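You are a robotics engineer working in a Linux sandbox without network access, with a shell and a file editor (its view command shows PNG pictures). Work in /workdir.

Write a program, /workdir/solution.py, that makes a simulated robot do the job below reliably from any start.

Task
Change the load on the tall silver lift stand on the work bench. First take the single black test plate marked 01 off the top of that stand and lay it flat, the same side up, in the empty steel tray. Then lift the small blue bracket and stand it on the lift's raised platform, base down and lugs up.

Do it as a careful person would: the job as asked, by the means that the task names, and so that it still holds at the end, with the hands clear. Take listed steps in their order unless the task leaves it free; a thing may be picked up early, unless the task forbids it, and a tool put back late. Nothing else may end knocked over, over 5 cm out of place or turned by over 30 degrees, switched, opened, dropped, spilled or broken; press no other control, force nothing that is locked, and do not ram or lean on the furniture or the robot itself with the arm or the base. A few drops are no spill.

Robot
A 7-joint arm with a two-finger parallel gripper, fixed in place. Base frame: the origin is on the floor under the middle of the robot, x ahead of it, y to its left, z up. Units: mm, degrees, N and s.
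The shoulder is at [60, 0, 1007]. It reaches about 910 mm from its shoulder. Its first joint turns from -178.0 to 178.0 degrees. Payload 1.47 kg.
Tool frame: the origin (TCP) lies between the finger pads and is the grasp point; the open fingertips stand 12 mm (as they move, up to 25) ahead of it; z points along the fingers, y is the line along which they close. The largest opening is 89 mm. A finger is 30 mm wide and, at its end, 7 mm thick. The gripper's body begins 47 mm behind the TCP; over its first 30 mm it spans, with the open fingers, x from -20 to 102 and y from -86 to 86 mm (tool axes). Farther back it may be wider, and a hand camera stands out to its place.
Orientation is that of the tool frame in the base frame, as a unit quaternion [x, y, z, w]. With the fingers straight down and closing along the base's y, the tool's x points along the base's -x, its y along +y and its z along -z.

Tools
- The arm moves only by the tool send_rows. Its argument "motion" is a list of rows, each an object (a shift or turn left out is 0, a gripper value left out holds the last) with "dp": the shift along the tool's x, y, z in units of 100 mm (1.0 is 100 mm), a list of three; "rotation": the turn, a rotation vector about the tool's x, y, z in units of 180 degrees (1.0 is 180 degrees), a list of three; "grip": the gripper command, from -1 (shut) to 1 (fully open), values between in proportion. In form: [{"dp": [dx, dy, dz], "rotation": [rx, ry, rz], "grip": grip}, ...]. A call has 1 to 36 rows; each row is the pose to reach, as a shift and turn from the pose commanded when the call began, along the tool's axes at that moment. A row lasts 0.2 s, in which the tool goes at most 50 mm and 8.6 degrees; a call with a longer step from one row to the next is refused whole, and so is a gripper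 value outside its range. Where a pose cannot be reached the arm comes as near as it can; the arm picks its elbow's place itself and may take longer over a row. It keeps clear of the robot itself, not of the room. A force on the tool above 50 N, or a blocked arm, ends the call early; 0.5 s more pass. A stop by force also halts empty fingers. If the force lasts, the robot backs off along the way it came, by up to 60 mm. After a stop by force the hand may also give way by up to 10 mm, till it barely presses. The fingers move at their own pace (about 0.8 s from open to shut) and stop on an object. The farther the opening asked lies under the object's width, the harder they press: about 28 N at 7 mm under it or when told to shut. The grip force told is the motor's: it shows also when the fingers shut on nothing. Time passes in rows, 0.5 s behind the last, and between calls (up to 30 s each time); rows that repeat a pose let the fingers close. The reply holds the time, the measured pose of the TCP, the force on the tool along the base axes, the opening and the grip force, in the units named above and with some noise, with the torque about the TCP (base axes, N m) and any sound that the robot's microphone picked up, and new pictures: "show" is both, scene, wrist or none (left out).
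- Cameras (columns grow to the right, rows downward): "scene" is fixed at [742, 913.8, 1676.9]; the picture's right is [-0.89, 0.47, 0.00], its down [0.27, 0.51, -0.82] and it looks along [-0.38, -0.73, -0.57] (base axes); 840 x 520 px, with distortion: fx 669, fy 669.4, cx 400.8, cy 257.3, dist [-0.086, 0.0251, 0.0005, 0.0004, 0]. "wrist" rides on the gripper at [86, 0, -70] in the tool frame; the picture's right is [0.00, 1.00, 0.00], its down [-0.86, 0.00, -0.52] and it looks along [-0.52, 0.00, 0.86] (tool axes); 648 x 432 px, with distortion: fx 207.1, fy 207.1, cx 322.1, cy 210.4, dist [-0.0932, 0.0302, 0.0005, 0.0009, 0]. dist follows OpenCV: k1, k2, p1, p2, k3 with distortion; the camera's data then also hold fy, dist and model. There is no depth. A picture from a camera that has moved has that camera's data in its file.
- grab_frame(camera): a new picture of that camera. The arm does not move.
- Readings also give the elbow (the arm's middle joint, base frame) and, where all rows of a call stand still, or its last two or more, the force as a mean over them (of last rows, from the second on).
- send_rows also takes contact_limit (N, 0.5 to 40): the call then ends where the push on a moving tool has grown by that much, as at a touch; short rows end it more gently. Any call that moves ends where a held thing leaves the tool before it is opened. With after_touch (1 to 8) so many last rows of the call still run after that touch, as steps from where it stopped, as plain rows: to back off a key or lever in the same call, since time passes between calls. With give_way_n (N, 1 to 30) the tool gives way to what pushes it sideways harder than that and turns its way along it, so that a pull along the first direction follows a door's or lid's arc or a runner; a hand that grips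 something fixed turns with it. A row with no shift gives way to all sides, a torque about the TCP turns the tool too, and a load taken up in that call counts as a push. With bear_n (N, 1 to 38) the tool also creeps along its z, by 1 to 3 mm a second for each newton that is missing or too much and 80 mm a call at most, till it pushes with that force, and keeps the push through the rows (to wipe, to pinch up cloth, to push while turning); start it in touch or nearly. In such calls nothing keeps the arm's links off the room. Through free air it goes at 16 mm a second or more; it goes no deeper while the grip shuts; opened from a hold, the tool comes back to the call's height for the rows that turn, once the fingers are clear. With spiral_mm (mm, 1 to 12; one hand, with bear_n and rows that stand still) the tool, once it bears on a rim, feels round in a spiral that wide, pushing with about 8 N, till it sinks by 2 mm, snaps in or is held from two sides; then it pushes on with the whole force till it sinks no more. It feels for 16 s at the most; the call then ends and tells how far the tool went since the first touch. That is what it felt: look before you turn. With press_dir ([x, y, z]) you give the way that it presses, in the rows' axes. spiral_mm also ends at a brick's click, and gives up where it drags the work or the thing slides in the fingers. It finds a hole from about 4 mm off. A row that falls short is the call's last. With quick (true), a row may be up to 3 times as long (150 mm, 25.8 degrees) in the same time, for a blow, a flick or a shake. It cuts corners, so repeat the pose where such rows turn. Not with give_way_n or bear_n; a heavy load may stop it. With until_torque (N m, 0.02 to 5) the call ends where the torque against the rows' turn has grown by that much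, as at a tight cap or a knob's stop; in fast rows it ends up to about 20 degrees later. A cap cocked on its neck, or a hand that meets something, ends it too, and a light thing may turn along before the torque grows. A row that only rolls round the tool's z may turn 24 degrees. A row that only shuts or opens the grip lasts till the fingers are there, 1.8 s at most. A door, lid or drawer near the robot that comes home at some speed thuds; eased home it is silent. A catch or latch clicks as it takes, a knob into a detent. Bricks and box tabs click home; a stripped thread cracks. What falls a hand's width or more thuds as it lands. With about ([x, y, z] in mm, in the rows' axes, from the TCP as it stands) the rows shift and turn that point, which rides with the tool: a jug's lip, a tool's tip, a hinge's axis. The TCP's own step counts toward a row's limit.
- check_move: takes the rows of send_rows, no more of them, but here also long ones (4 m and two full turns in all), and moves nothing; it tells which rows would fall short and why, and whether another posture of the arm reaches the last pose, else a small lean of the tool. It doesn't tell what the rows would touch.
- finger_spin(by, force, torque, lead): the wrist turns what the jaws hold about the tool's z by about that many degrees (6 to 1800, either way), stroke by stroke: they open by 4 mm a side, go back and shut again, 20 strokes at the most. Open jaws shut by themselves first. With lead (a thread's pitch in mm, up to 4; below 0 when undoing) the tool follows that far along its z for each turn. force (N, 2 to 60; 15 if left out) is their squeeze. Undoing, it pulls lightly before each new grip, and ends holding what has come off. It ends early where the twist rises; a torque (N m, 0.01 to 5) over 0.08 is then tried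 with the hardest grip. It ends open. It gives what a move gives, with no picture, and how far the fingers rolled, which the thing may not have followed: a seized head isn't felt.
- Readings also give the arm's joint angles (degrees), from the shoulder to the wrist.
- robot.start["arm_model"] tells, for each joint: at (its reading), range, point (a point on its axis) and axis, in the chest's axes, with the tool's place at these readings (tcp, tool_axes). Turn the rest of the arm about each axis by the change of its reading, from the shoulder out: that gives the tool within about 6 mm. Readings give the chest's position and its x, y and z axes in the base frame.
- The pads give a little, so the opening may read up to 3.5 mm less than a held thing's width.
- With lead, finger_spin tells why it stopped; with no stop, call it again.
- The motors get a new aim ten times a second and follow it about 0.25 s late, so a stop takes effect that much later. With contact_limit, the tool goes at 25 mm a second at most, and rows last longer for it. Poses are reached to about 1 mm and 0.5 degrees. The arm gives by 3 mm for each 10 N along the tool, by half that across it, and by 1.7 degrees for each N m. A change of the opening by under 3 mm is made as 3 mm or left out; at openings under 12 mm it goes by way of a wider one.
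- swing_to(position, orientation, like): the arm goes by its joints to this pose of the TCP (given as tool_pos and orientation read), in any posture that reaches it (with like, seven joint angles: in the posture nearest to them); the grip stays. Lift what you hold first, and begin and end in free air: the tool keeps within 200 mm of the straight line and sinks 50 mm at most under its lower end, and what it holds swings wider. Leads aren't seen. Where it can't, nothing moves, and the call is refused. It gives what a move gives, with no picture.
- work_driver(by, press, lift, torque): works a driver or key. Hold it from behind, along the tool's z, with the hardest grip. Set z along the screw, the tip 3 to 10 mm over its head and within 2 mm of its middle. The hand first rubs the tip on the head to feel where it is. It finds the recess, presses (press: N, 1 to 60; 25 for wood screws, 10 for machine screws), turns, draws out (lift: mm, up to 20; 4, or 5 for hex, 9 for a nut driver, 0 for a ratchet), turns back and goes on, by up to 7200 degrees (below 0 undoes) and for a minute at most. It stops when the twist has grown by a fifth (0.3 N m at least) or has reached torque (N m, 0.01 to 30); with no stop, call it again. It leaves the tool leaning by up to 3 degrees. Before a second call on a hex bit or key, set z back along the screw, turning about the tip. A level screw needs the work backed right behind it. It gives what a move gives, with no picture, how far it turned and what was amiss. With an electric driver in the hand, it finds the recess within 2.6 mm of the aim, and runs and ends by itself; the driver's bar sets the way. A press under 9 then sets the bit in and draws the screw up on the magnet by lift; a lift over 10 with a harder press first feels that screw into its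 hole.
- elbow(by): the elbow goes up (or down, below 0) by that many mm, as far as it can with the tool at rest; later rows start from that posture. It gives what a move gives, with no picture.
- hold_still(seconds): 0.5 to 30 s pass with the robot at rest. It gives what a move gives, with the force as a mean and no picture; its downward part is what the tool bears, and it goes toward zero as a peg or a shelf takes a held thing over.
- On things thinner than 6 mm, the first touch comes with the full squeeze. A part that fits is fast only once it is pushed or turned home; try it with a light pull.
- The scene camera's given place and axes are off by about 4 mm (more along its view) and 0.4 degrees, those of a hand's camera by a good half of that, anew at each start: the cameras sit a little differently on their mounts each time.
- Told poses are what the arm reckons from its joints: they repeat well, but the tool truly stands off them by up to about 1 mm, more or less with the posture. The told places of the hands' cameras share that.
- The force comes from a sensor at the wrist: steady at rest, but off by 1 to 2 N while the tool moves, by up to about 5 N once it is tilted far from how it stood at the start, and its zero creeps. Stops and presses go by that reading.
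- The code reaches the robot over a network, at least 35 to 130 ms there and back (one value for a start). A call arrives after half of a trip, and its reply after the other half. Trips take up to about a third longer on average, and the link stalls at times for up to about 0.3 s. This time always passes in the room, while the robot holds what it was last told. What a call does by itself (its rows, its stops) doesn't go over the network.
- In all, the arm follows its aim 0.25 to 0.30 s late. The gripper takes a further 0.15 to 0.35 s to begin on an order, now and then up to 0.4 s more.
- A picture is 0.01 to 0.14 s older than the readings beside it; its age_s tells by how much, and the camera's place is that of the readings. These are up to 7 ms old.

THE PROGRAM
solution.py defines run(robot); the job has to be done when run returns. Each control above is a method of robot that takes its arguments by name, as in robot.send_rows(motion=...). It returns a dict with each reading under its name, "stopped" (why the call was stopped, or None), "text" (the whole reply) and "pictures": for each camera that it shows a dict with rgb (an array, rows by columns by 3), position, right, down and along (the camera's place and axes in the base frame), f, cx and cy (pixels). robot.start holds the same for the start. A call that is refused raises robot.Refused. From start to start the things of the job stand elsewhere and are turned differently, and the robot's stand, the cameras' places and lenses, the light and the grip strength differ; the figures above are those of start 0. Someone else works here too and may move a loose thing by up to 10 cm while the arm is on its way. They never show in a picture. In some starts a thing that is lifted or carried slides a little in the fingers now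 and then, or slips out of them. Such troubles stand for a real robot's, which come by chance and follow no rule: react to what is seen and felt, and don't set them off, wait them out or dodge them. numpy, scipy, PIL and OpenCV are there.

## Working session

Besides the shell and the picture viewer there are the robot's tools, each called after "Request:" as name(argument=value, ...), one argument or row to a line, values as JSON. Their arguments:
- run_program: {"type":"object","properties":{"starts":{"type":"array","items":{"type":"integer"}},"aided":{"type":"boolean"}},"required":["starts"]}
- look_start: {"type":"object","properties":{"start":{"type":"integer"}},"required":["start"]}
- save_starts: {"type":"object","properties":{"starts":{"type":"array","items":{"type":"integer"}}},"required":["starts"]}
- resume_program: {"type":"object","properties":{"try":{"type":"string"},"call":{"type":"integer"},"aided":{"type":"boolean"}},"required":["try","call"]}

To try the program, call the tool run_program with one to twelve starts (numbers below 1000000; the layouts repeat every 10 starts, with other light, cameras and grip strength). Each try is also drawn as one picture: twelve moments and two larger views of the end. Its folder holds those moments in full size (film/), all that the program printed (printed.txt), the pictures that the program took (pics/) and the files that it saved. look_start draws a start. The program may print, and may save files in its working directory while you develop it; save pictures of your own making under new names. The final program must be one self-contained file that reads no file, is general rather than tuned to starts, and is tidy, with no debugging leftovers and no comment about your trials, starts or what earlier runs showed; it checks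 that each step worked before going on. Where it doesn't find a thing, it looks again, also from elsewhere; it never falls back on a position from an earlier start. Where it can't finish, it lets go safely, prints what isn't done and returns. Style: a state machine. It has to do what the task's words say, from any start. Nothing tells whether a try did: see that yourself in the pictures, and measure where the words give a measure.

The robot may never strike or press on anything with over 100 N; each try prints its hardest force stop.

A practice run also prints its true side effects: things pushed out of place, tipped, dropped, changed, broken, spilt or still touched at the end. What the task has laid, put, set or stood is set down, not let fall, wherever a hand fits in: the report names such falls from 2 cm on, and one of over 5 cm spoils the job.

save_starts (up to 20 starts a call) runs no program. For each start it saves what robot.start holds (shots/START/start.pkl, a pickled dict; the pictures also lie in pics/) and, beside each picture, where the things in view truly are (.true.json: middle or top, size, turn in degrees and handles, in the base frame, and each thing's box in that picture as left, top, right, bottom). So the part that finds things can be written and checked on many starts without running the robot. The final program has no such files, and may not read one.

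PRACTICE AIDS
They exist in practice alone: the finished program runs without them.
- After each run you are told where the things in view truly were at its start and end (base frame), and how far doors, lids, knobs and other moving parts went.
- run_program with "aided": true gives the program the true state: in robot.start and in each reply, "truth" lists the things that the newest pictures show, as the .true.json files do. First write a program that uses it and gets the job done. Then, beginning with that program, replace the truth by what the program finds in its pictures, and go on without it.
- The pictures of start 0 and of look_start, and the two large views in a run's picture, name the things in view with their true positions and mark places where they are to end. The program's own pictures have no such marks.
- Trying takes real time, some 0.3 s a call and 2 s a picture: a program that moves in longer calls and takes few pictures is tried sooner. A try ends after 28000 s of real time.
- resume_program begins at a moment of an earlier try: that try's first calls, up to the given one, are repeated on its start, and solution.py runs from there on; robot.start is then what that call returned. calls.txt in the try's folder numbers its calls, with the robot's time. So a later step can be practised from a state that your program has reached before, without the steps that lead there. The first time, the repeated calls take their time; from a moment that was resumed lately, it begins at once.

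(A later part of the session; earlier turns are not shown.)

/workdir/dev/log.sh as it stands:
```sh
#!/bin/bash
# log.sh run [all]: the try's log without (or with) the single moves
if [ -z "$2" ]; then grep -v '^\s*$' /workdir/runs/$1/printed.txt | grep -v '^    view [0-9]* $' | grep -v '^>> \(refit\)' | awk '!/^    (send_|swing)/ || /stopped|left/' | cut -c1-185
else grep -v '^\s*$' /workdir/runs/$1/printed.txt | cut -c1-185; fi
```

```bash
cd /workdir && for r in 013_start17 013_start13; do echo "=== $r"; dev/log.sh $r | grep -v "fit \|^   tray\|<< refit" | cut -c1-200; done
```

```text
=== 013_start17
>> survey
<< survey cpu 3.9 the test plate [ 492.4  478.5 1218.2] yaw 47.2 slope 0.0 TRUE [491.0, 478.0, 1216.0] -43.0 tilt 0 [1213.0, 1218.0]
>> pick
   PLAN pick az 47 tilt 30 width 80.0 at [-2.7  0.   6.3] cost 1.32 J [48. -9. -0. 89. -1. 70.  1.]
<< pick cpu 4.2 the test plate [ 490.6  477.9 1217.2] yaw 46.8 slope 0.0 TRUE [406.0, 387.0, 1258.0] -43.0 tilt 0 [1255.0, 1261.0]
>> carry
   PLAN place final True [289.  270.  924.5] az -37 tilt 30 cost 0.60 J [ 51. -22.  15. 120. -24.  88. 104.]
    view 005 held [290.7 268.4 948.4] yaw -36.8 slope 0.5 change [[0.2, 0.0, -0.1], [-0.0, 0.0, -0.0]] TRUE [291.0, 268.0, 948.0] -127.0 tilt 0 [945.0, 950.0]
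<< carry cpu 0.4 the test plate [ 490.6  477.9 1217.2] yaw 46.8 slope 0.0 TRUE [291.0, 268.0, 948.0] -127.0 tilt 0 [945.0, 950.0]
>> lower
    send_ n=17 t=44.7 p=[288.8, 269.8, 926.4] F=[0.4, 0.0, 1.0] w=80.0 J=[8, -27, 55, 143, -9, 57, 101] L=99.9 stopped in row 9: the force on the tool changed by
    send_ n=14 t=47.2 p=[288.2, 269.5, 926.2] F=[0.5, 0.1, 0.7] w=80.0 J=[8, -28, 55, 144, -9, 56, 101] L=99.9 stopped in row 6: the force on the tool changed by
<< lower cpu 0.0 the test plate [290.5 267.6 905.5] yaw -36.7 slope 0.0 TRUE [290.0, 267.0, 906.0] -127.0 tilt 0 [904.0, 909.0]
>> check
<< check cpu 0.2 the test plate [291.2 268.5 905.5] yaw -36.9 slope 0.0 TRUE [290.0, 267.0, 906.0] -127.0 tilt 0 [904.0, 909.0]
>> inspect
      match_bracket 0.81 [474.1 -52.1 900. ] yaw 118.5 slope 0.0
<< inspect cpu 1.2 the blue bracket [474.1 -52.1 900. ] yaw 118.5 slope 0.0 TRUE [472.0, -52.0, 919.0] -61.0 tilt 0 [900.0, 938.0]
>> pick
   PLAN pick az -62 tilt 35 width 28 at [ 6.2 -0.  31.8] cost 1.69 J [  7. -24.   2. 127. -35.  69.  81.]
<< pick cpu 2.0 the blue bracket [474.1 -52.1 900. ] yaw 118.5 slope 0.0 TRUE [401.0, -20.0, 919.0] -66.0 tilt 0 [900.0, 938.0]
PICK: the blue bracket is not where it was
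>> inspect
      match_bracket 0.85 [402.4 -18.7 900. ] yaw 113.9 slope 0.0
<< inspect cpu 1.2 the blue bracket [402.4 -18.7 900. ] yaw 113.9 slope 0.0 TRUE [401.0, -20.0, 919.0] -66.0 tilt 0 [900.0, 938.0]
>> inspect
      match_bracket 0.85 [403.3 -19.4 900. ] yaw 113.8 slope 0.0
<< inspect cpu 1.2 the blue bracket [403.3 -19.4 900. ] yaw 113.8 slope 0.0 TRUE [401.0, -20.0, 919.0] -66.0 tilt 0 [900.0, 938.0]
>> pick
   PLAN pick az -66 tilt 35 width 28 at [ 6.2 -0.  31.8] cost 1.58 J [-12. -38.  23. 134. -20.  72.  79.]
<< pick cpu 2.0 the blue bracket [403.2 -18.3 900. ] yaw 114.2 slope 0.0 TRUE [403.0, -20.0, 984.0] -65.0 tilt 0 [965.0, 1003.0]
>> carry
   PLAN place final True [ 485.8  472.7 1247. ] az 47 tilt 35 cost 0.49 J [ 49. -13.  -0.  91.  -1.  67.   2.]
    view 015 held [ 404.6  388.  1257.8] yaw -133.2 slope 0.1 change [[-1.2, 0.0, 1.7], [0.0, -0.1, -0.0]] TRUE [405.0, 388.0, 1274.0] 47.0 tilt 0 [1255.0, 1293.0]
<< carry cpu 0.4 the blue bracket [403.2 -18.3 900. ] yaw 114.2 slope 0.0 TRUE [491.0, 479.0, 1266.0] 45.0 tilt 0 [1247.0, 1285.0]
>> lower
    send_ n=18 t=117.1 p=[486.6, 473.6, 1246.0] F=[0.2, -0.3, 0.7] w=28.2 J=[31, 11, 21, 72, -8, 63, 8] L=99.9 stopped in row 13: the force on the tool changed b
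    send_ n=11 t=119.8 p=[485.8, 473.2, 1245.9] F=[0.3, -0.5, 0.8] w=28.2 J=[31, 11, 21, 72, -8, 63, 8] L=99.8 stopped in row 7: the force on the tool changed by
<< lower cpu 0.0 the blue bracket [ 491.4  478.5 1216.3] yaw -135.0 slope 0.0 TRUE [491.0, 479.0, 1232.0] 45.0 tilt 0 [1213.0, 1251.0]
>> check
<< check cpu 0.2 the blue bracket [ 491.   478.3 1216.9] yaw -134.4 slope 0.0 TRUE [491.0, 479.0, 1232.0] 45.0 tilt 0 [1213.0, 1251.0]
>> review
<< review cpu 0.3 the blue bracket [ 491.   478.3 1216.9] yaw -134.4 slope 0.0 TRUE [491.0, 479.0, 1232.0] 45.0 tilt 0 [1213.0, 1251.0]
 END {'SURVEY': 1, 'INSPECT': 3, 'PICK': 3, 'CARRY': 2, 'LOWER': 2, 'CHECK': 2, 'REVIEW': 1} todo []                                                                                     
=== 013_start13
>> survey
<< survey cpu 3.9 the test plate [ 490.9  476.7 1217. ] yaw 47.1 slope 0.0 TRUE [491.0, 478.0, 1216.0] -43.0 tilt 0 [1213.0, 1218.0]
>> pick
   PLAN pick az 47 tilt 30 width 80.0 at [-2.7  0.   6.3] cost 1.29 J [ 48. -10.  -0.  90.  -1.  70.   1.]
    send_ n=7 t=32.2 p=[488.3, 475.9, 1254.0] F=[0.1, 0.1, -0.1] w=69.2 J=[41, 18, 10, 58, -5, 74, 3] L=99.8 stopped in row 7: the held thing left the tool; th
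<< pick cpu 4.3 the test plate [ 490.2  477.9 1215.8] yaw 46.9 slope 0.0 TRUE [492.0, 481.0, 1216.0] -44.0 tilt 0 [1213.0, 1218.0]
PICK: the test plate left the fingers
>> inspect
<< inspect cpu 1.5 the test plate [ 491.9  480.3 1215.8] yaw 45.8 slope 0.0 TRUE [492.0, 481.0, 1216.0] -44.0 tilt 0 [1213.0, 1218.0]
>> pick
   PLAN pick az 46 tilt 35 width 80.0 at [-2.   0.   6.7] cost 1.41 J [ 49. -13.  -0.  96.  -2.  62.   4.]
<< pick cpu 3.8 the test plate [ 492.1  480.5 1215.3] yaw 45.4 slope 0.0 TRUE [407.0, 390.0, 1258.0] -45.0 tilt 0 [1255.0, 1261.0]
>> carry
   PLAN place final True [252.6 458.8 924.8] az 58 tilt 35 cost 0.24 J [ 68. -21.   1. 130.  -9.  37.  16.]
    view 009 held [253.5 460.6 947.9] yaw 57.9 slope 0.2 change [[-0.0, 0.0, 0.1], [-0.0, 0.3, -0.0]] TRUE [254.0, 461.0, 948.0] -32.0 tilt 0 [946.0, 951.0]
<< carry cpu 0.4 the test plate [ 492.1  480.5 1215.3] yaw 45.4 slope 0.0 TRUE [253.0, 458.0, 947.0] -32.0 tilt 2 [943.0, 951.0]
>> lower
    send_ n=18 t=73.2 p=[252.3, 456.7, 925.7] F=[0.6, 0.8, 0.2] w=80.0 J=[28, -9, 39, 148, -10, 4, 20] L=99.7 stopped in row 11: the force on the tool changed b
    send_ n=12 t=75.7 p=[252.6, 456.5, 925.4] F=[0.0, 0.6, 0.5] w=80.0 J=[29, -8, 38, 148, -9, 3, 19] L=99.7 stopped in row 6: the force on the tool changed by
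<< lower cpu 0.0 the test plate [253.1 458.  905.5] yaw 57.8 slope 0.0 TRUE [254.0, 459.0, 906.0] -32.0 tilt 0 [904.0, 909.0]
>> check
<< check cpu 0.1 the test plate [253.4 458.5 905.5] yaw 57.5 slope 0.0 TRUE [254.0, 459.0, 906.0] -32.0 tilt 0 [904.0, 909.0]
>> inspect
      match_bracket 0.91 [393.7 180.5 900. ] yaw 41.7 slope 0.0
<< inspect cpu 1.2 the blue bracket [393.7 180.5 900. ] yaw 41.7 slope 0.0 TRUE [394.0, 180.0, 919.0] 42.0 tilt 0 [900.0, 938.0]
>> pick
   PLAN pick az 42 tilt 35 width 28 at [-6.2  0.  31.8] cost 1.82 J [  8. -48.  11. 146.  28.  51. -36.]
<< pick cpu 3.0 the blue bracket [393.7 180.5 900. ] yaw 41.7 slope 0.0 TRUE [374.0, 241.0, 919.0] 56.0 tilt 0 [900.0, 938.0]
PICK: the blue bracket is not where it was
>> inspect
      match_bracket 0.83 [374.2 240.8 900. ] yaw 55.8 slope 0.0
<< inspect cpu 1.2 the blue bracket [374.2 240.8 900. ] yaw 55.8 slope 0.0 TRUE [374.0, 241.0, 919.0] 56.0 tilt 0 [900.0, 938.0]
>> inspect
      match_bracket 0.91 [373.7 240.6 900. ] yaw 55.6 slope 0.0
<< inspect cpu 1.3 the blue bracket [373.7 240.6 900. ] yaw 55.6 slope 0.0 TRUE [374.0, 241.0, 919.0] 56.0 tilt 0 [900.0, 938.0]
>> pick
   PLAN pick az 56 tilt 35 width 28 at [-6.2  0.  31.8] cost 1.71 J [ 33. -42.  -2. 144.  17.  47. -32.]
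<< pick cpu 3.0 the blue bracket [373.7 240.4 900. ] yaw 55.6 slope 0.0 TRUE [374.0, 241.0, 985.0] 56.0 tilt 0 [966.0, 1004.0]
>> carry
   PLAN place final True [ 486.1  473.4 1244.9] az 47 tilt 35 cost 0.42 J [ 49. -13.  -0.  92.  -1.  66.   2.]
    view 019 held [ 404.9  386.1 1252. ] yaw 46.9 slope 4.2 change [[4.4, 0.0, -2.9], [-0.0, -3.9, 0.0]] TRUE [405.0, 386.0, 1271.0] 47.0 tilt 3 [1249.0, 1292.0]
<< carry cpu 0.4 the blue bracket [373.7 240.4 900. ] yaw 55.6 slope 0.0 TRUE [490.0, 478.0, 1266.0] 46.0 tilt 1 [1247.0, 1286.0]
>> lower
    send_ n=19 t=137.5 p=[487.0, 474.6, 1250.0] F=[0.2, 0.5, 0.0] w=28.1 J=[34, 16, 19, 63, -8, 71, 6] L=99.7 stopped in row 13: the force on the tool changed b
    send_ n=10 t=139.9 p=[486.8, 475.1, 1250.3] F=[0.5, 0.4, 0.2] w=28.1 J=[34, 16, 19, 63, -9, 71, 6] L=99.7 stopped in row 6: the force on the tool changed by
<< lower cpu 0.0 the blue bracket [ 489.6  477.4 1214.6] yaw 45.3 slope 0.0 TRUE [490.0, 478.0, 1232.0] 46.0 tilt 0 [1213.0, 1251.0]
>> check
<< check cpu 0.2 the blue bracket [ 490.3  478.4 1215. ] yaw 46.0 slope 0.0 TRUE [490.0, 478.0, 1232.0] 46.0 tilt 0 [1213.0, 1251.0]
>> review
<< review cpu 0.3 the blue bracket [ 490.3  478.4 1215. ] yaw 46.0 slope 0.0 TRUE [490.0, 478.0, 1232.0] 46.0 tilt 0 [1213.0, 1251.0]
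 END {'SURVEY': 1, 'INSPECT': 4, 'PICK': 4, 'CARRY': 2, 'LOWER': 2, 'CHECK': 2, 'REVIEW': 1} todo []                                                                                     
```

```bash
cd /workdir && cat dev/p1_geometry.py dev/p2_vision.py
```

```text
"""Changes the load on the lift stand: the test plate goes into the tray, the bracket onto the lift.

Things are found by fitting their known shapes to the hand camera's pictures. Grips and postures are
planned on a model of the arm, and a state machine (class Job) does and checks one step after another.
Poses are 4 x 4 matrices in the base frame; units are mm, degrees and N.
"""
import copy
import functools
import itertools
from dataclasses import dataclass, replace
from enum import Enum, auto

import cv2
import numpy as np
from scipy.spatial.transform import Rotation

BENCH_Z = 900.0
PLATE_SIZE, PLATE_THICK = 80.0, 5.0
PLATFORM_SIZE, PLATFORM_HEIGHT = 76.0, 313.0
TRAY_SIZE, TRAY_RIM, TRAY_FLOOR = (200.0, 125.0), 22.0, 3.0
FULL_OPENING = 88.9
TRAVEL_Z = BENCH_Z + 200


# ---------------------------------------------------------------- geometry

def shift(x=0.0, y=0.0, z=0.0):
    pose = np.eye(4)
    pose[:3, 3] = x, y, z
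    return pose


def turn(axis, degrees):
    pose = np.eye(4)
    pose[:3, :3] = Rotation.from_euler(axis, degrees, degrees=True).as_matrix()
    return pose


def leaning(azimuth, tilt):
    """Hand whose fingers point down, leaning by tilt toward azimuth, with the camera on that side."""
    return turn('z', azimuth) @ turn('y', -tilt) @ turn('x', 180)


def apply(pose, points):
    """Points (n, 3) under a pose, or under each of a stack of poses."""
    return points @ np.swapaxes(pose[..., :3, :3], -1, -2) + pose[..., None, :3, 3]


def heading(vector):
    return np.degrees(np.arctan2(vector[1], vector[0]))


def polar(radius, azimuth):
    return radius * np.array([np.cos(np.radians(azimuth)), np.sin(np.radians(azimuth))])


def slope(pose):
    """Angle between a pose's z axis and the vertical."""
    return np.degrees(np.arccos(np.clip(pose[2, 2], -1, 1)))


def difference(start, end):
    """Shift and rotation vector from one pose to another, in the first one's axes."""
    step = np.linalg.inv(start) @ end
    return step[:3, 3], Rotation.from_matrix(step[:3, :3]).as_rotvec(degrees=True)


def distance(start, end):
    """Length and angle between two poses."""
    return tuple(np.linalg.norm(part) for part in difference(start, end))


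def close(start, end, length, angle):
    return all(np.less(distance(start, end), (length, angle)))


def between(start, end, shares):
    """Poses at the given shares of the straight way between two poses."""
    move, spin = difference(start, end)
    steps = np.tile(np.eye(4), (len(shares), 1, 1))
    steps[:, :3, 3] = np.outer(shares, move)
    steps[:, :3, :3] = Rotation.from_rotvec(np.outer(shares, spin), degrees=True).as_matrix()
    return start @ steps


def nudged(pose, change):
    """A pose shifted along, and turned about its own origin round, the base axes."""
    result = pose.copy()
    result[:3, 3] += change[:3]
    result[:3, :3] = Rotation.from_rotvec(change[3:], degrees=True).as_matrix() @ pose[:3, :3]
    return result


def block(xs, ys, zs):
    return np.array(list(itertools.product(xs, ys, zs)), float)


def filled(corners, spacing):
    """A grid of points throughout a body with eight corners, ordered as block() orders them."""
    grid = corners.reshape(2, 2, 2, 3)
    for axis in range(3):
        first, last = np.split(grid, 2, axis)
        count = int(np.ceil(np.linalg.norm(last - first, axis=-1).max() / spacing)) + 1
        grid = np.concatenate([first + share * (last - first) for share in np.linspace(0, 1, count)], axis)
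    return grid.reshape(-1, 3)


# ---------------------------------------------------------------- shapes, as lists of convex parts

def slab(size, low, high):
    return block((-size / 2, size / 2), (-size / 2, size / 2), (low, high))


def lug(ys):
    profile = [(-15, 7), (15, 7)] + [polar(15, angle) + (0, 23) for angle in range(0, 181, 20)]
    return np.array([(x, y, z) for x, z in profile for y in ys], float)


def tray_rim():
    """Only the rim gives the tray a dependable outline, since its outer walls mirror the bench."""
    inner = np.array(TRAY_SIZE) / 2 - 7
    rim = [(inner + polar(7, angle)) * signs for angle in (0, 45, 90)
           for signs in itertools.product((-1, 1), repeat=2)]
    return np.array([(x, y, z) for x, y in rim for z in (TRAY_RIM - 3, TRAY_RIM)])


PLATE_SHAPE = [slab(PLATE_SIZE, -PLATE_THICK / 2, PLATE_THICK / 2)]
PLATFORM_SHAPE = [slab(PLATFORM_SIZE, -4, 0)]
TRAY_SHAPE = [tray_rim()]
BRACKET_SHAPE = [block((-35, 35), (-14, 14), (0, 7)), lug((-14, -7)), lug((7, 14))]

# Room taken by the lift, from its platform's top, with x pointing away from the robot.
LIFT_BOXES = np.array([[(-38, -38, -5), (38, 38, 0)],          # platform
                       [(-10, 53, -200), (10, 100, 0)],        # upright with the limit switch
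                       [(-6, 68, 0), (6, 92, 25)],             # the switch's arm
                       [(-10, -94, -200), (10, -70, -4)],      # plain upright
                       [(-45, -100, -190), (80, 100, -70)],    # yoke and lever
                       [(-35, -35, -320), (90, 35, -190)]],    # post and hoses
                      float)


def fingertip_z(opening):
    """How far the fingertips stand ahead of the TCP: their linkage carries them forward as they shut."""
    return np.sqrt(55.0 ** 2 - (35.5 - (FULL_OPENING - opening) / 2) ** 2) - 30.0


def finger_pair(opening, width, ys, zs):
    """Two boxes that ride with the fingers; ys count outward from the pads and zs from the tips."""
    return [block((-width / 2, width / 2), side * (opening / 2 + np.array(ys)), fingertip_z(opening) + np.array(zs))
            for side in (-1, 1)]


def finger_shape(opening):
    """The two pads, the ribs on their backs and their roots."""
    return (finger_pair(opening, 30, (0, 7), (-37, 0)) + finger_pair(opening, 8, (7, 12), (-21, -9))
            + finger_pair(opening, 30, (7, 12), (-37, -21)))


def hand_shape(opening):
    """The hand without its fingers: two links, the body, the box on its back and the camera."""
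    root, half = fingertip_z(opening) - 37, opening / 2
    links = [np.array([(x, side * y, z) for x in (-15, 15)
                       for y, z in ((half, root), (20, -75), (half + 16, root), (half / 2 + 66, -75))])
             for side in (-1, 1)]
    body = np.array([(sx * x, sy * 56, z) for sx in (-1, 1) for sy in (-1, 1) for x, z in ((21, -46), (40, -130))])
    return links + [body, block((-56, -30), (-18, 18), (-115, -78)), block((72, 108), (-20, 20), (-88, -54))]


def resting(shape, orientation, z):
    """Pose in which a shape, so turned, touches the level z, with its middle over the origin."""
    points = apply(orientation, np.vstack(shape))
    middle = (points.min(0) + points.max(0)) / 2
    return shift(-middle[0], -middle[1], z - points[:, 2].min()) @ orientation


def lowest(shape, pose):
    return apply(pose, np.vstack(shape))[:, 2].min()


# ---------------------------------------------------------------- vision

class View:
    """One picture, its colours scaled so that the bench is (1, 1, 1), with its camera."""

    def __init__(self, picture, offset=(0, 0, 0)):
        self.axes = np.array([picture['right'], picture['down'], picture['along']], float)
        self.origin = np.array(picture['position'], float) + np.array(offset) @ self.axes
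        self.focus = np.array([picture['f'], picture.get('fy', picture['f'])], float)
        self.centre = np.array([picture['cx'], picture['cy']], float)
        self.lens = np.array(picture.get('dist', np.zeros(5)), float)

        rgb = cv2.GaussianBlur(np.asarray(picture['rgb'], np.float32), (0, 0), 0.6)
        red, green, blue = cv2.split(rgb)
        level = (red + green) / 2
        wood = (level > 80) & (blue < 0.65 * level) & (blue > 0.35 * level) & (abs(green - 1.08 * red) < 0.17 * level)
        self.colour = rgb / (np.median(rgb[wood], axis=0) if wood.any() else np.float32([155, 165, 80]))
        red, green, blue = cv2.split(self.colour)
        self.light = (red + green) / 2
        self.yellow = (self.light - 0.6 * blue) / 0.4          # bench 1, grey 0, blue below 0
        self.warmth = self.yellow + 2 * self.light             # lowest for what is dark blue
        self.bench = (self.yellow > 0.55 * self.light + 0.03) & (abs(green - red) < 0.13 * self.light + 0.02)
        self.blue = self.yellow < -0.35 * self.light - 0.15
        self.visible = np.ones(self.light.shape, bool)

    def within(self, frame):
        """The same view, for poses given in another frame."""
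        other = copy.copy(self)
        other.axes, other.origin = self.axes @ frame[:3, :3], (self.origin - frame[:3, 3]) @ frame[:3, :3]
        return other

    def local(self, points):
        return (points - self.origin) @ self.axes.T

    def project(self, points):
        local = self.local(points)
        x, y = np.moveaxis(np.clip(local[..., :2] / np.maximum(local[..., 2:], 1.0), -3, 3), -1, 0)
        k1, k2, p1, p2, k3 = self.lens
        r2 = x * x + y * y
        gain = 1 + r2 * (k1 + r2 * (k2 + r2 * k3))
        bent = np.stack([x * gain + 2 * p1 * x * y + p2 * (r2 + 2 * x * x),
                         y * gain + 2 * p2 * x * y + p1 * (r2 + 2 * y * y)], -1)
        return bent * self.focus + self.centre

    def sample(self, image, pixels):
        """An image's values at a 2-D array of pixel positions; 0 outside of the picture."""
        return cv2.remap(image.astype(np.float32, copy=False), pixels.astype(np.float32), None, cv2.INTER_LINEAR)

    def rim(self, points, spacing):
        """Points round the outline of a convex part, about spacing pixels apart, and the way it runs there."""
        local = self.local(points)
        flat = local[:, :2] / np.maximum(local[:, 2:], 1.0)
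        order = cv2.convexHull(flat.astype(np.float32), returnPoints=False)[:, 0]
        along, ways = [], []
        for a, b in zip(order, np.roll(order, -1)):
            count = int(np.clip(np.linalg.norm(flat[b] - flat[a]) * self.focus[0] / spacing + 0.5, 1, 80))
            way = points[b] - points[a]
            along.append(points[a] + np.outer((np.arange(count) + 0.5) / count, way))
            ways.append(np.tile(way / max(np.linalg.norm(way), 1e-6), (count, 1)))
        return np.vstack(along), np.vstack(ways)

    def silhouette(self, shape, pose, grow=0):
        mask = np.zeros(self.light.shape, np.uint8)
        for part in shape:
            pixels = self.project(self.rim(apply(pose, part), 1.5)[0])
            cv2.fillPoly(mask, [np.round(pixels * 8).astype(np.int32)], 1, shift=3)
        return cv2.dilate(mask, np.ones((2 * grow + 1,) * 2, np.uint8)) > 0

    def hide(self, shape, pose, grow):
        self.visible &= ~self.silhouette(shape, pose, grow)

    def outline(self, shape, pose):
        """Points on a shape's outline, in its own frame, with their pixels and outward normals."""
        rims = [self.rim(apply(pose, part), 3.0) for part in shape]
        polygons = [self.project(points).astype(np.float32) for points, _ in rims]
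        found = []
        for index, (points, ways) in enumerate(rims):
            pixels = self.project(points)
            runs = self.project(points + 0.2 * ways) - pixels
            normals = np.c_[runs[:, 1], -runs[:, 0]] / np.maximum(np.linalg.norm(runs, axis=1), 1e-9)[:, None]
            outer = np.array([all(cv2.pointPolygonTest(polygon, tuple(pixel), False) < 0
                                  for other, polygon in enumerate(polygons) if other != index)
                              for pixel in pixels + normals])
            found.append(np.c_[apply(np.linalg.inv(pose), points), pixels, normals][outer if outer.any() else [0]])
        return np.split(np.vstack(found), [3, 5], axis=1)

    def edges(self, pixels, normals, reach, cue):
        """Offset and strength of the best edge along each normal; strength -1 where the place is hidden."""
        steps = np.arange(-reach - 0.5, reach + 0.75, 0.5)
        lines = pixels[:, None] + steps[:, None] * normals[:, None]
        along = normals[:, None, ::-1] * (1, -1)
        values = np.mean([self.sample(getattr(self, cue), lines + k * along) for k in (-2, 0, 2)], axis=0)
        rise = values[:, 2:] - values[:, :-2]
        if cue == 'colour':
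            rise = np.linalg.norm(rise, axis=-1) / np.sqrt(3)
        free = self.sample(self.visible, lines) > 0.99
        rise = np.where(free[:, 2:] & free[:, :-2], rise, 0)
        steps = steps[1:-1]
        peak = (rise[:, 1:-1] >= rise[:, :-2]) & (rise[:, 1:-1] > rise[:, 2:])
        merit = np.sqrt(np.maximum(rise[:, 1:-1], 0)) * peak * np.exp(-(steps[1:-1] / reach) ** 2)
        best, rows = merit.argmax(1) + 1, np.arange(len(rise))
        before, top, after = (rise[rows, best + k] for k in (-1, 0, 1))
        offsets = steps[best] + 0.25 * (after - before) / np.maximum(2 * top - before - after, 1e-6)
        strength = np.where(merit.max(1) > 0, top, 0)
        return np.clip(offsets, -reach, reach), np.where(free[:, len(steps) // 2 + 1], strength, -1)


def level_grid(middle, reach, cell, z):
    """Points of a square grid on a level; rows run along y, columns along x."""
    steps = np.arange(-reach, reach + cell / 2, cell)
    x, y = np.meshgrid(middle[0] + steps, middle[1] + steps)
    return np.dstack([x, y, np.full_like(x, z)])


# How far a fit may shift along and turn about the axes of its frame.
SLIDING = np.array([50, 50, 0, 0, 0, 20.0])
LEVEL = np.array([50, 50, 30, 0, 0, 20.0])
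LOOSE = np.array([50, 50, 30, 20, 20, 20.0])
BETWEEN_PADS = np.array([3, 0, 3, 0, 3, 0.0])
FAINTEST_EDGE = {'light': 0.02, 'colour': 0.02, 'yellow': 0.08, 'warmth': 0.1}


@dataclass
class Fit:
    pose: np.ndarray
    support: float     # share of the visible outline that lies on an edge
    seen: float        # share of the outline that is visible, in the best view

    def good(self, support=0.7, seen=0.35):
        return self.support >= support and self.seen >= seen


def fit_outline(shape, pose, views, cue, freedom, reach=8.0):
    """Moves a shape until its outline lies on the edges in the views, looking up to reach pixels away."""
    free = np.flatnonzero(freedom)
    total = np.zeros(len(free))
    for span in np.maximum(reach * np.array([1, 1, 0.7, 0.7, 0.5, 0.35, 0.25, 0, 0]), 2.0):
        matrix, vector = np.diag(freedom[free] ** -2.0), -total * freedom[free] ** -2.0
        for view in views:
            points, pixels, normals = view.outline(shape, pose)
            offsets, strength = view.edges(pixels, normals, span, cue)
            weights = np.clip(strength / (4 * FAINTEST_EDGE[cue]), 0, 1) / (1 + (offsets / (0.35 * span)) ** 2)
            rates = np.column_stack([
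                ((view.project(apply(nudged(pose, 0.1 * np.eye(6)[k]), points)) - pixels) * normals).sum(1) / 0.1
                for k in free])
            matrix += rates.T @ (rates * weights[:, None])
            vector += rates.T @ (offsets * weights)
        change = np.zeros(6)
        change[free] = np.linalg.solve(matrix, vector)
        total += change[free]
        pose = nudged(pose, change)
    on_edge, seen = [], []
    for view in views:
        offsets, strength = view.edges(*view.outline(shape, pose)[1:], 3.0, cue)
        on_edge.extend(((abs(offsets) < 1.5) & (strength > FAINTEST_EDGE[cue]))[strength >= 0])
        seen.append(np.mean(strength >= 0))
    return Fit(pose, np.mean(on_edge or [0]), max(seen))


def mount_offset(picture, tool, opening):
    """How far the hand camera sits off its told place, judged by the fingertips in its picture, or None."""
    view = View(picture)
    view.hide(finger_pair(opening, 34, (9, 14), (-45, -19)) + finger_pair(opening, 34, (-4, 14), (-45, -30)), tool, 3)
    fit = Fit(tool, 0, 0)
    for reach in (10, 3):
        fit = fit_outline(finger_pair(opening, 29, (0.3, 7.8), (-40, -1.7)), fit.pose, [view], 'light',
                          np.array([3, 3, 3, 0, 0, 0.0]), reach)
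    return view.axes @ (tool - fit.pose)[:3, 3] if fit.good(0.75) else None


def rectangle_scores(view, size, cue, grid, yaws):
    """For each yaw and place, how well a rectangle with a plain top that is not bench matches the view."""
    cell = grid[0, 1, 0] - grid[0, 0, 0]
    pixels = view.project(grid)
    seen = cv2.erode(np.float32(view.sample(view.visible, pixels) > 0.99), np.ones((3, 3), np.uint8))
    image = cv2.GaussianBlur(view.sample(getattr(view, cue), pixels), (0, 0), 0.8)
    gx, gy = (np.atleast_3d(cv2.Sobel(image, -1, *order, scale=1 / 8)) for order in ((1, 0), (0, 1)))
    xx, yy, xy = (gx * gx).mean(2), (gy * gy).mean(2), (gx * gy).mean(2)
    edge = (xx + yy) / (xx + yy + FAINTEST_EDGE[cue] ** 2) * seen
    double_angle = (xx - yy + 2j * xy) / (xx + yy + 1e-9) * edge
    unfit = np.maximum(edge, view.sample(view.bench, pixels) * seen)

    half = np.array(size) / 2
    window = level_grid((0, 0), cell * np.ceil(np.hypot(*half) / cell + 2), cell, 0)
    scores = []
    for yaw in yaws:
        u, v = np.moveaxis(abs(window @ turn('z', yaw)[:3, :2]) - half, -1, 0)
        ends, sides = np.exp(-(u / cell) ** 2) * (v < 0), np.exp(-(v / cell) ** 2) * (u < 0)
        inside = np.float32((u < -3 * cell) & (v < -3 * cell))
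        across = np.float32((double_angle * np.exp(-2j * np.radians(yaw))).real)
        length = np.maximum(cv2.filter2D(seen, -1, ends + sides), 0.7 * (ends + sides).sum())
        area = np.maximum(cv2.filter2D(seen, -1, inside), 10)
        scores.append(cv2.filter2D(across, -1, ends - sides) / length - cv2.filter2D(unfit, -1, inside) / area)
    return np.array(scores)


def match_rectangles(views, size, cue, z, middle, reach):
    """The few best matches in all views together, as (score, pose), for a rectangle on the level z."""
    grid = level_grid(middle, reach, min(size) / 28, z)
    yaws = range(0, 90 if size[0] == size[1] else 180, 5)
    scores = np.mean([rectangle_scores(view, size, cue, grid, yaws) for view in views], axis=0)
    best, matches = scores.max(0), []
    while len(matches) < 3 and best.max() > 0.15:
        row, column = np.unravel_index(best.argmax(), best.shape)
        matches.append((best.max(), shift(*grid[row, column]) @ turn('z', yaws[scores[:, row, column].argmax()])))
        best[np.linalg.norm(grid - grid[row, column], axis=-1) < min(size) / 2] = 0
    return matches


def find_rectangle(shape, size, levels, views, cue, freedom, middle, reach):
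    """The pose of a flat rectangular thing whose top is at about one of the levels, or None."""
    top = np.vstack(shape)[:, 2].max()
    fits = [(score, fit_outline(shape, pose @ shift(z=-top), views, cue, freedom, 6.0))
            for z in levels for score, pose in match_rectangles(views, size, cue, z, middle, reach)]
    found = [(score + fit.support, fit.pose) for score, fit in fits
             if fit.good(0.68, 0.5) and score > 0.25 and score + fit.support > 1.1]
    return max(found, key=lambda item: item[0])[1] if found else None


def shows_mark(view, pose):
    """Whether the face of the plate that is turned to the camera bears the white number in a corner."""
    side = np.sign((view.origin - pose[:3, 3]) @ pose[:3, 2])
    grid = level_grid((0, 0), 37, 0.5, side * PLATE_THICK / 2)
    pixels = view.project(apply(pose, grid))
    face = view.sample(view.light, pixels)
    ground = cv2.morphologyEx(cv2.GaussianBlur(face, (0, 0), 1.5), cv2.MORPH_OPEN, np.ones((25, 25), np.uint8))
    corners = (abs(grid[..., :2]).min(-1) > 20) & (abs(grid[..., :2]).max(-1) < 36)
    writing = (face - ground > 0.09) & corners & (view.sample(view.visible, pixels) > 0.99)
    return writing.sum() > 40


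def blue_spots(view, z):
    """Places on a level where a patch of blue, about as large as the bracket, lies clear of other things."""
    count, labels, stats, _ = cv2.connectedComponentsWithStats(
        cv2.morphologyEx(np.uint8(view.blue & view.visible), cv2.MORPH_CLOSE, np.ones((3, 3), np.uint8)))
    spots = []
    for label in range(1, count):
        if stats[label, cv2.CC_STAT_AREA] < 25:
            continue
        pixel = np.argwhere(labels == label).mean(0)[::-1]
        flat = cv2.undistortPoints(((pixel - view.centre) / view.focus)[None, None], np.eye(3), view.lens)[0, 0]
        ray = np.append(flat, 1) @ view.axes
        depth = (z - view.origin[2]) / min(ray[2], -1e-6)
        area = stats[label, cv2.CC_STAT_AREA] * (depth / view.focus[0]) ** 2 / np.linalg.norm(ray)
        if 500 < area < 4500 and depth < 1500:
            spots.append(view.origin + depth * ray)
    return spots


def blue_overlap(views, pose):
    """Intersection over union of the bracket's silhouette and the blue near it, in the worst view."""
    overlaps = []
    for view in views:
        body = view.silhouette(BRACKET_SHAPE, pose) & view.visible
        near = view.silhouette([block((-50, 50), (-30, 30), (-12, 50))], pose) & view.visible
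        if body.sum() > 30:
            overlaps.append((body & view.blue).sum() / (body | view.blue & near).sum())
    return min(overlaps, default=0.0)


# The ways in which the bracket can lie: on its base, on its side, or on its lugs and one end.
BRACKET_LIES = [(np.eye(4), 180), (turn('x', 90), 360), (turn('y', 131.4), 360)]


def match_bracket(views, spot, z):
    """The lie of the bracket near a spot on the level z that explains the views best, as (overlap, pose)."""
    fits = []
    for orientation, period in BRACKET_LIES:
        guesses = [shift(*spot[:2]) @ resting(BRACKET_SHAPE, turn('z', yaw) @ orientation, z)
                   for yaw in range(0, period, 20)]
        guesses.sort(key=lambda pose: -blue_overlap(views, pose))
        for guess in guesses[:period // 120]:
            pose = fit_outline(BRACKET_SHAPE, guess, views, 'warmth', SLIDING).pose
            fits.append((blue_overlap(views, pose), pose))
    fits.sort(key=lambda item: -item[0])
    if len(views) > 1:
        for _, guess in fits[:3]:
            pose = fit_outline(BRACKET_SHAPE, guess, views, 'warmth', LOOSE).pose
            fits.append((blue_overlap(views, pose) - 0.04, pose))
    return max(fits, key=lambda item: item[0])
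```

```bash
cd /workdir && cat dev/p3_models.py
```

```text
# ---------------------------------------------------------------- the arm and the room

class Arm:
    """Kinematics for many postures at once."""

    def __init__(self, start):
        model = start['arm_model']
        chest, tool = shift(*start['chest position']), shift(*model['tcp'])
        chest[:3, :3], tool[:3, :3] = np.transpose(start['chest axes']), np.transpose(model['tool_axes'])
        self.tool = chest @ tool
        self.tool[:3, :3] = Rotation.from_matrix(self.tool[:3, :3]).as_matrix()
        self.points = apply(chest, np.array(model['point'], float))
        self.axes = np.array(model['axis']) @ chest[:3, :3].T
        self.axes /= np.linalg.norm(self.axes, axis=1, keepdims=True)
        self.zero = np.array(model['at'], float)
        self.low, self.high = np.array(model['range'], float).T
        self.low[3] = 35.0                                     # keeps the elbow from stretching out
        self.shoulder = self.points[1]

    def forward(self, joints):
        """The tool's poses, and a point on and the direction of each joint's axis."""
        frames = np.tile(np.eye(4), (len(joints), 1, 1))
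        points, axes = [], []
        for point, axis, angles in zip(self.points, self.axes, np.radians(joints - self.zero).T):
            points.append(frames[:, :3, :3] @ point + frames[:, :3, 3])
            axes.append(frames[:, :3, :3] @ axis)
            step = np.tile(np.eye(4), (len(joints), 1, 1))
            step[:, :3, :3] = Rotation.from_rotvec(np.outer(angles, axis)).as_matrix()
            step[:, :3, 3] = point - step[:, :3, :3] @ point
            frames = frames @ step
        return frames @ self.tool, np.stack(points, 1), np.stack(axes, 1)

    def strain(self, joints):
        """Cost of each joint's angle: high near its limits, and for an elbow or wrist turned aside."""
        margin = np.maximum(np.minimum(joints - self.low, self.high - joints), 0)
        return 2 * np.exp(-margin / 10) + (joints / 90) ** 2 * np.array([0, 0, 0.6, 0, 0.1, 0, 0])

    def solve(self, poses, joints, rounds):
        """Postures near the given ones that reach the poses, and whether each does so within the limits."""
        for left in range(rounds, -1, -1):
            tools, points, axes = self.forward(joints)
            twist = Rotation.from_matrix(poses[:, :3, :3] @ np.swapaxes(tools[:, :3, :3], 1, 2)).as_rotvec()
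            error = np.c_[(poses - tools)[:, :3, 3] / 250, twist]
            if left == 0:
                break
            rates = np.concatenate([np.cross(axes, tools[:, None, :3, 3] - points) / 250, axes], 2)
            ease = np.clip(self.strain(joints - 1) - self.strain(joints + 1), -0.05, 0.05) * (left > 3)
            wanted = error - (ease[:, None] @ rates)[:, 0]
            gains = np.linalg.solve(np.swapaxes(rates, 1, 2) @ rates + 1e-3 * np.eye(6), wanted[..., None])
            step = np.degrees(ease + (rates @ gains)[..., 0])
            joints = joints + step * 25 / np.maximum(abs(step).max(1, keepdims=True), 25)
            joints[:, ::2] = (joints[:, ::2] + 180) % 360 - 180
            joints[:, 1::2] = np.clip(joints[:, 1::2], self.low[1::2], self.high[1::2])
        inside = np.minimum(joints - self.low, self.high - joints).min(1) > 5
        return joints, inside & (abs(error).max(1) < 0.01)

    def seeds(self, poses):
        """Postures to start from, several for each pose: the elbow up and the wrist in different ways."""
        wrists = list(itertools.product((0, 90, 170, -90), (60, -60)))
        joints = np.array([[heading(pose[:3, 3] - 200 * pose[:3, 2] - self.shoulder), 0, 0, 110, *wrist, 0]
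                           for pose in poses for wrist in wrists], float)
        left = np.swapaxes(self.forward(joints)[0][:, :3, :3], 1, 2) @ np.repeat(poses, len(wrists), 0)[:, :3, :3]
        joints[:, 6] = np.degrees(np.arctan2(left[:, 1, 0] - left[:, 0, 1], left[:, 0, 0] + left[:, 1, 1]))
        return joints.reshape(len(poses), len(wrists), 7)

    def follow(self, poses, joints):
        """The postures on straight ways through poses, or None where the arm cannot follow them smoothly."""
        path = [joints]
        for start, end in zip(poses, poses[1:]):
            length, angle = distance(start, end)
            for pose in between(start, end, np.linspace(0, 1, int(max(length / 20, angle / 7)) + 2)):
                solved, reached = self.solve(pose[None], path[-1][None], 5)
                if not reached[0] or abs(solved[0] - path[-1]).max() > 60:
                    return None
                path.append(solved[0])

    def raised(self, joints):
        """A posture with the same wrist, but with the elbow up and the hand drawn in and high."""
        wrist = self.forward(joints[None])[1][0, 5]
        return np.r_[heading(wrist - self.shoulder), -25, 0, 90, joints[4:]]

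    def spheres(self, joints):
        """Centres and radii of spheres that cover the arm from the hand's flange to the elbow."""
        tools, points, _ = self.forward(joints)
        elbow, wrist = points[:, 3:4], points[:, 5:6]
        forearm = wrist + np.linspace(0, 1, 6)[:, None] * (elbow - wrist)
        flange = apply(tools, np.array([[0, 0, -150.0], [0, 0, -200], [0, 0, -247]]))
        return np.concatenate([flange, forearm], 1), np.array([52, 52, 55] + [65] * 6)


@functools.lru_cache(maxsize=None)
def hand_spheres(opening):
    """Points that fill the hand, and the room that each of them needs."""
    fingers = np.vstack([filled(part, 5) for part in finger_shape(opening)])
    rest = np.vstack([filled(part, 15) for part in hand_shape(opening)])
    return np.vstack([fingers, rest]), np.r_[np.zeros(len(fingers)), np.full(len(rest), 4.0)]


class Room:
    """What is known of the bench: the lift, the tray, and where other things lie."""
    CELL, REACH = 3.0, 900.0

    def __init__(self, shoulder):
        self.shoulder = shoulder
        self.facing = 0.0                              # the direction in which the work lies
        self.lift = self.tray = None
        self.mishaps = []                              # poses of the tool where picking or putting went wrong
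        self.grid = level_grid(shoulder, self.REACH, self.CELL, BENCH_Z)
        self.seen = np.zeros(self.grid.shape[:2], bool)
        self.bare = np.zeros_like(self.seen)
        self.heights = np.zeros(self.seen.shape)
        self.inland = np.zeros(self.seen.shape)        # distance from the bench's edge

    @property
    def middle(self):
        """The middle of the part of the bench that the arm works on."""
        return np.r_[self.shoulder[:2] + polar(400, self.facing), BENCH_Z]

    def set_lift(self, platform):
        """Takes a level pose on the platform's top, of which any side may face the robot."""
        self.facing, yaw = heading(platform[:3, 3] - self.shoulder), heading(platform[:3, 0])
        self.lift = shift(*platform[:3, 3]) @ turn('z', yaw + 90 * np.round((self.facing - yaw) / 90))

    def at_lift(self, pose):
        return self.lift is not None and bool(np.linalg.norm((pose - self.lift)[:3, 3]) < 90)

    def tray_margin(self, points):
        """How far points lie inside of the tray's outer edge."""
        return (np.array(TRAY_SIZE) / 2 - abs(apply(np.linalg.inv(self.tray), points)[..., :2])).min(-1)

    def level_at(self, spot):
        """Height of the surface that a thing at this spot would lie on."""
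        if self.at_lift(shift(*spot)):
            return self.lift[2, 3]
        return BENCH_Z + TRAY_FLOOR * (self.tray is not None and self.tray_margin(spot[None])[0] > 0)

    def forget(self):
        self.seen[:] = self.bare[:] = False

    def note(self, view):
        pixels = view.project(self.grid)
        visible = view.sample(view.visible, pixels) > 0.99
        self.seen |= visible
        self.bare |= visible & (view.sample(view.bench, pixels) > 0.99)

    def face_bench(self):
        """Takes the work to lie toward the near part of the bench."""
        offsets = (self.grid - self.shoulder)[..., :2]
        near = np.uint8(self.bare & (np.linalg.norm(offsets, axis=-1) < 600))
        self.facing = heading(offsets[cv2.morphologyEx(near, cv2.MORPH_OPEN, self.disc(70)) > 0].sum(0))

    def cells(self, points):
        index = np.round((points[..., :2] - self.grid[0, 0, :2]) / self.CELL).astype(int)
        return np.clip(index, 0, len(self.grid) - 1)

    def footprint(self, shape, pose, grow):
        mask = np.zeros(self.seen.shape, np.uint8)
        cv2.fillConvexPoly(mask, cv2.convexHull(np.int32(self.cells(apply(pose, np.vstack(shape))))), 1)
        return cv2.dilate(mask, self.disc(2 * grow)) > 0

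    def disc(self, diameter):
        return cv2.getStructuringElement(cv2.MORPH_ELLIPSE, (int(diameter / self.CELL) // 2 * 2 + 1,) * 2)

    def update(self, shape, pose, thin_things=True):
        """Makes the height map, without the thing in hand. Other things are taken to be the taller the wider."""
        self.bare |= self.footprint(shape, pose, 6) & (pose[2, 3] < BENCH_Z + 60)
        if self.tray is not None:
            self.bare |= self.footprint(TRAY_SHAPE, self.tray, 9)
        top = np.zeros(self.seen.shape, np.uint8)
        if self.bare.any():
            cv2.fillConvexPoly(top, cv2.convexHull(cv2.findNonZero(np.uint8(self.bare))), 1)
        self.inland = cv2.distanceTransform(top, cv2.DIST_L2, 5) * self.CELL
        things = np.uint8(self.seen & ~self.bare & (self.inland > 15))
        self.heights[:] = 0
        for width, height in ((6, 9 * thin_things), (24, 45), (100, 120)):
            self.heights[cv2.morphologyEx(things, cv2.MORPH_OPEN, self.disc(width)) > 0] = height
        if self.tray is not None:
            margin = self.tray_margin(self.grid)
            self.heights[margin > -4] = TRAY_RIM
            self.heights[margin > 6] = TRAY_FLOOR

    def over_bench(self, poses):
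        column, row = self.cells(poses[..., :3, 3]).T
        return bool(np.all(self.inland[row, column] > 30))

    def mishaps_at(self, tool):
        return sum(np.linalg.norm((tool - other)[:3, 3]) < 25 and abs(tool[:3, 1] @ other[:3, 1]) > 0.9
                   for other in self.mishaps)

    def clearance(self, points, radii):
        """For each set of spheres, the least gap to the bench, the things on it and the lift."""
        column, row = np.moveaxis(self.cells(points), -1, 0)
        gaps = points[..., 2] - BENCH_Z - self.heights[row, column]
        if self.lift is not None:
            local = apply(np.linalg.inv(self.lift), points)
            near = abs(local[..., :2]).max(-1) < 220
            for low, high in LIFT_BOXES:
                outside = np.maximum(low - local[near], local[near] - high)
                gaps[near] = np.minimum(gaps[near], np.linalg.norm(np.maximum(outside, 0), axis=1)
                                        + np.minimum(outside.max(1), 0))
        return (gaps - radii).min(-1)

    def free_spots(self, near):
        """A few well separated places on the bare bench, handy for the arm and not far from a given one."""
        room = cv2.distanceTransform(np.uint8(self.bare & (self.heights == 0)), cv2.DIST_L2, 5) * self.CELL
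        radius = np.linalg.norm((self.grid - self.shoulder)[..., :2], axis=-1)
        merit = np.minimum(room, 110) - 0.25 * abs(radius - 440) - 0.1 * np.linalg.norm(self.grid - near, axis=-1)
        merit[room < 62] = -np.inf
        spots = []
        while len(spots) < 3 and np.isfinite(merit.max()):
            spots.append(self.grid[np.unravel_index(merit.argmax(), merit.shape)])
            merit[np.linalg.norm(self.grid - spots[-1], axis=-1) < 80] = -np.inf
        return spots

    def gate_over(self, pose):
        """A pose over a low one that is high enough to travel from, and out from under the lift."""
        gate = shift(z=max(0.0, TRAVEL_Z - pose[2, 3])) @ pose
        if self.lift is not None and pose[2, 3] < TRAVEL_Z - 20:
            away = (pose - self.lift)[:2, 3]
            gate[:2, 3] += away * max(0.0, 210 / np.linalg.norm(away) - 1)
        return gate

    def approach(self, tool):
        """The poses passed on the way to a grip: the gate, out in the open, and the hover just over it."""
        up = np.array([0, 0, 1.0]) - tool[2, 1] * tool[:3, 1]
        if self.at_lift(tool):
            hover = shift(*32 * up) @ tool
            return shift(*-125 * self.lift[:3, 0] + (0, 0, 10)) @ hover, hover
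        hover = shift(*65 * up) @ tool
        return self.gate_over(hover), hover


# ---------------------------------------------------------------- the two loads

@dataclass
class Grip:
    tool: np.ndarray       # the tool's pose in the load's frame
    width: float
    opening: float         # before and after the hold
    cost: float


def pad_points(tool, width):
    return apply(tool, filled(finger_shape(width)[0], 1.0))


def plate_grips():
    """Grips on two opposite edges; the farther the fingertips reach past the plate, the safer the hold."""
    grips = []
    for tilt, depth, off in itertools.product((*range(-60, 30, 15), *range(30, 66, 5)), (12, 6, -0.4), (0, -18, 18)):
        pad = pad_points(leaning(0, tilt), PLATE_SIZE)
        rise = -PLATE_THICK / 2 - depth - pad[:, 2].min()
        touching = abs(pad[:, 2] + rise) < PLATE_THICK / 2
        tool = shift(off - pad[touching, 0].mean(), 0, rise) @ leaning(0, tilt)
        cost = 0.2 / np.sqrt(touching.mean()) + 0.25 * (12 - depth) + abs(tilt) / 60 + abs(off) / 12
        grips += [Grip(turn('x', flip) @ turn('z', yaw) @ tool, PLATE_SIZE, 85.8, cost)
                  for flip in (0, 180) for yaw in range(0, 360, 90)]
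    return grips


def bracket_grips():
    """Grips aimed at the middle of the lugs, closing on their faces or, less gladly, on their narrow flanks."""
    grips = []
    for tilt, depth in itertools.product((*range(-170, 171, 10), 35, 45, 55), (14, 10, 5, 0)):
        for width, height, yaws in ((28, 23, (0, 180)), (30, 26, (90, 270))):
            tool = shift(z=height) @ leaning(0, tilt) @ shift(z=depth - fingertip_z(width))
            x, _, z = pad_points(tool, width).T
            if width == 28:
                share = np.mean((z < 23) & (abs(x) < 15) | (np.hypot(x, z - 23) < 15))
            else:
                share = np.mean((z < 23) & (abs(abs(x) - 10.5) < 3.5)) * (not np.any((z < 9) & (abs(x) < 16)))
            if share > 0.02:
                cost = 0.5 / np.sqrt(share) + abs(tilt) / 60 + (14 - depth) / 15 + (width > 28)
                grips += [Grip(turn('z', yaw) @ tool, width, 46.0, cost) for yaw in yaws]
    return grips


class Load:
    """What is known of a thing that is to be moved."""

    def __init__(self, grips):
        self.grips = grips
        self.pose = None
        self.leads = []            # places to look for it, the likeliest first
        self.handled = False       # the fingers have closed on it
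        self.set_down = False      # it was last let go of where it belongs
        self.reseatings = 0        # how often it was found there without that


class Plate(Load):
    """Its origin is its middle, and its z axis comes out of the marked face."""
    name = 'the test plate'
    task = 'lay the test plate in the tray, the same side up'
    shape, size, cue = PLATE_SHAPE, (PLATE_SIZE, PLATE_SIZE), 'colour'

    def __init__(self):
        super().__init__(plate_grips())

    def sightings(self, views, room):
        matches = [match for z in (BENCH_Z + 6, BENCH_Z + 18)
                   for match in match_rectangles(views, self.size, self.cue, z, room.middle, 450)]
        return [pose[:3, 3] for _, pose in sorted(matches, key=lambda match: -match[0])]

    def recognise(self, views, spot, room):
        levels = room.level_at(spot) + np.array([5, 12, 20])
        pose = find_rectangle(self.shape, self.size, levels, views, self.cue, LOOSE, spot, 170)
        if pose is None:
            return None
        level = room.level_at(pose[:3, 3])
        if not -5 < lowest(self.shape, pose) - level < 50:
            return None
        if slope(pose) < 2.5 and abs(pose[2, 3] - level - PLATE_THICK / 2) < 2.5:
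            flat = shift(*pose[:2, 3], level + PLATE_THICK / 2) @ turn('z', heading(pose[:3, 0]))
            pose = fit_outline(self.shape, flat, views, self.cue, SLIDING, 3).pose
        if any(shows_mark(view, pose) for view in views):
            return pose
        return pose @ turn('x', 180) if pose[2, 3] > level + 1 else None

    def seat(self, room):
        return room.tray

    def goals(self, room):
        return [(room.tray @ shift(x, 0, TRAY_FLOOR + PLATE_THICK / 2) @ turn('z', yaw), abs(x) / 60)
                for x in (0, -30, 30) for yaw in range(0, 360, 90)]

    def halfway_lies(self):
        """Ways to put it down for a new grip: face up, or else on an edge, leaning so as to settle face up."""
        return [[resting(self.shape, np.eye(4), 0)],
                [shift(x=35) @ resting(self.shape, turn('y', 76) @ turn('z', yaw), 0) for yaw in range(0, 360, 90)]]

    def is_placed(self, room):
        return (slope(self.pose) < 4 and room.tray_margin(apply(self.pose, self.shape[0])).min() > 0
                and self.pose[2, 3] < BENCH_Z + TRAY_FLOOR + PLATE_THICK + 2)


class Bracket(Load):
    """Its origin is the middle of its base's underside; x runs along the base and z toward the lugs."""
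    name = 'the blue bracket'
    task = "stand the blue bracket on the lift's platform"
    shape, cue = BRACKET_SHAPE, 'warmth'

    def __init__(self):
        super().__init__(bracket_grips())

    def sightings(self, views, room):
        spots = [spot for view in views for spot in blue_spots(view, BENCH_Z + 17)]
        return sorted((spot for spot in spots if np.linalg.norm(spot - room.middle) < 500),
                      key=lambda spot: np.linalg.norm(spot - room.middle))

    def recognise(self, views, spot, room):
        level = room.level_at(spot)
        spots = [min(found, key=lambda other: np.linalg.norm(other - spot))
                 for found in (blue_spots(view, level + 17) for view in views) if found]
        if not spots or np.linalg.norm(np.mean(spots, 0) - spot) > 250:
            return None
        spot = np.mean(spots, 0)
        overlap, pose = match_bracket(views, spot, room.level_at(spot))
        return pose if overlap > 0.62 else None

    def seat(self, room):
        return room.lift

    def goals(self, room):
        return [(room.lift @ turn('z', yaw), 0.0) for yaw in range(0, 360, 90)]

    def halfway_lies(self):
        """Ways to put it down for a new grip: on its base, or so near to that that it settles there."""
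        return [[np.eye(4)], [resting(self.shape, turn('y', tilt), 0) for tilt in (-50, -35, -20, 20, 35, 50)]]

    def is_placed(self, room):
        x, y, z = difference(room.lift, self.pose)[0]
        return slope(self.pose) < 8 and max(abs(x), abs(y)) < 18 and abs(z) < 6
```

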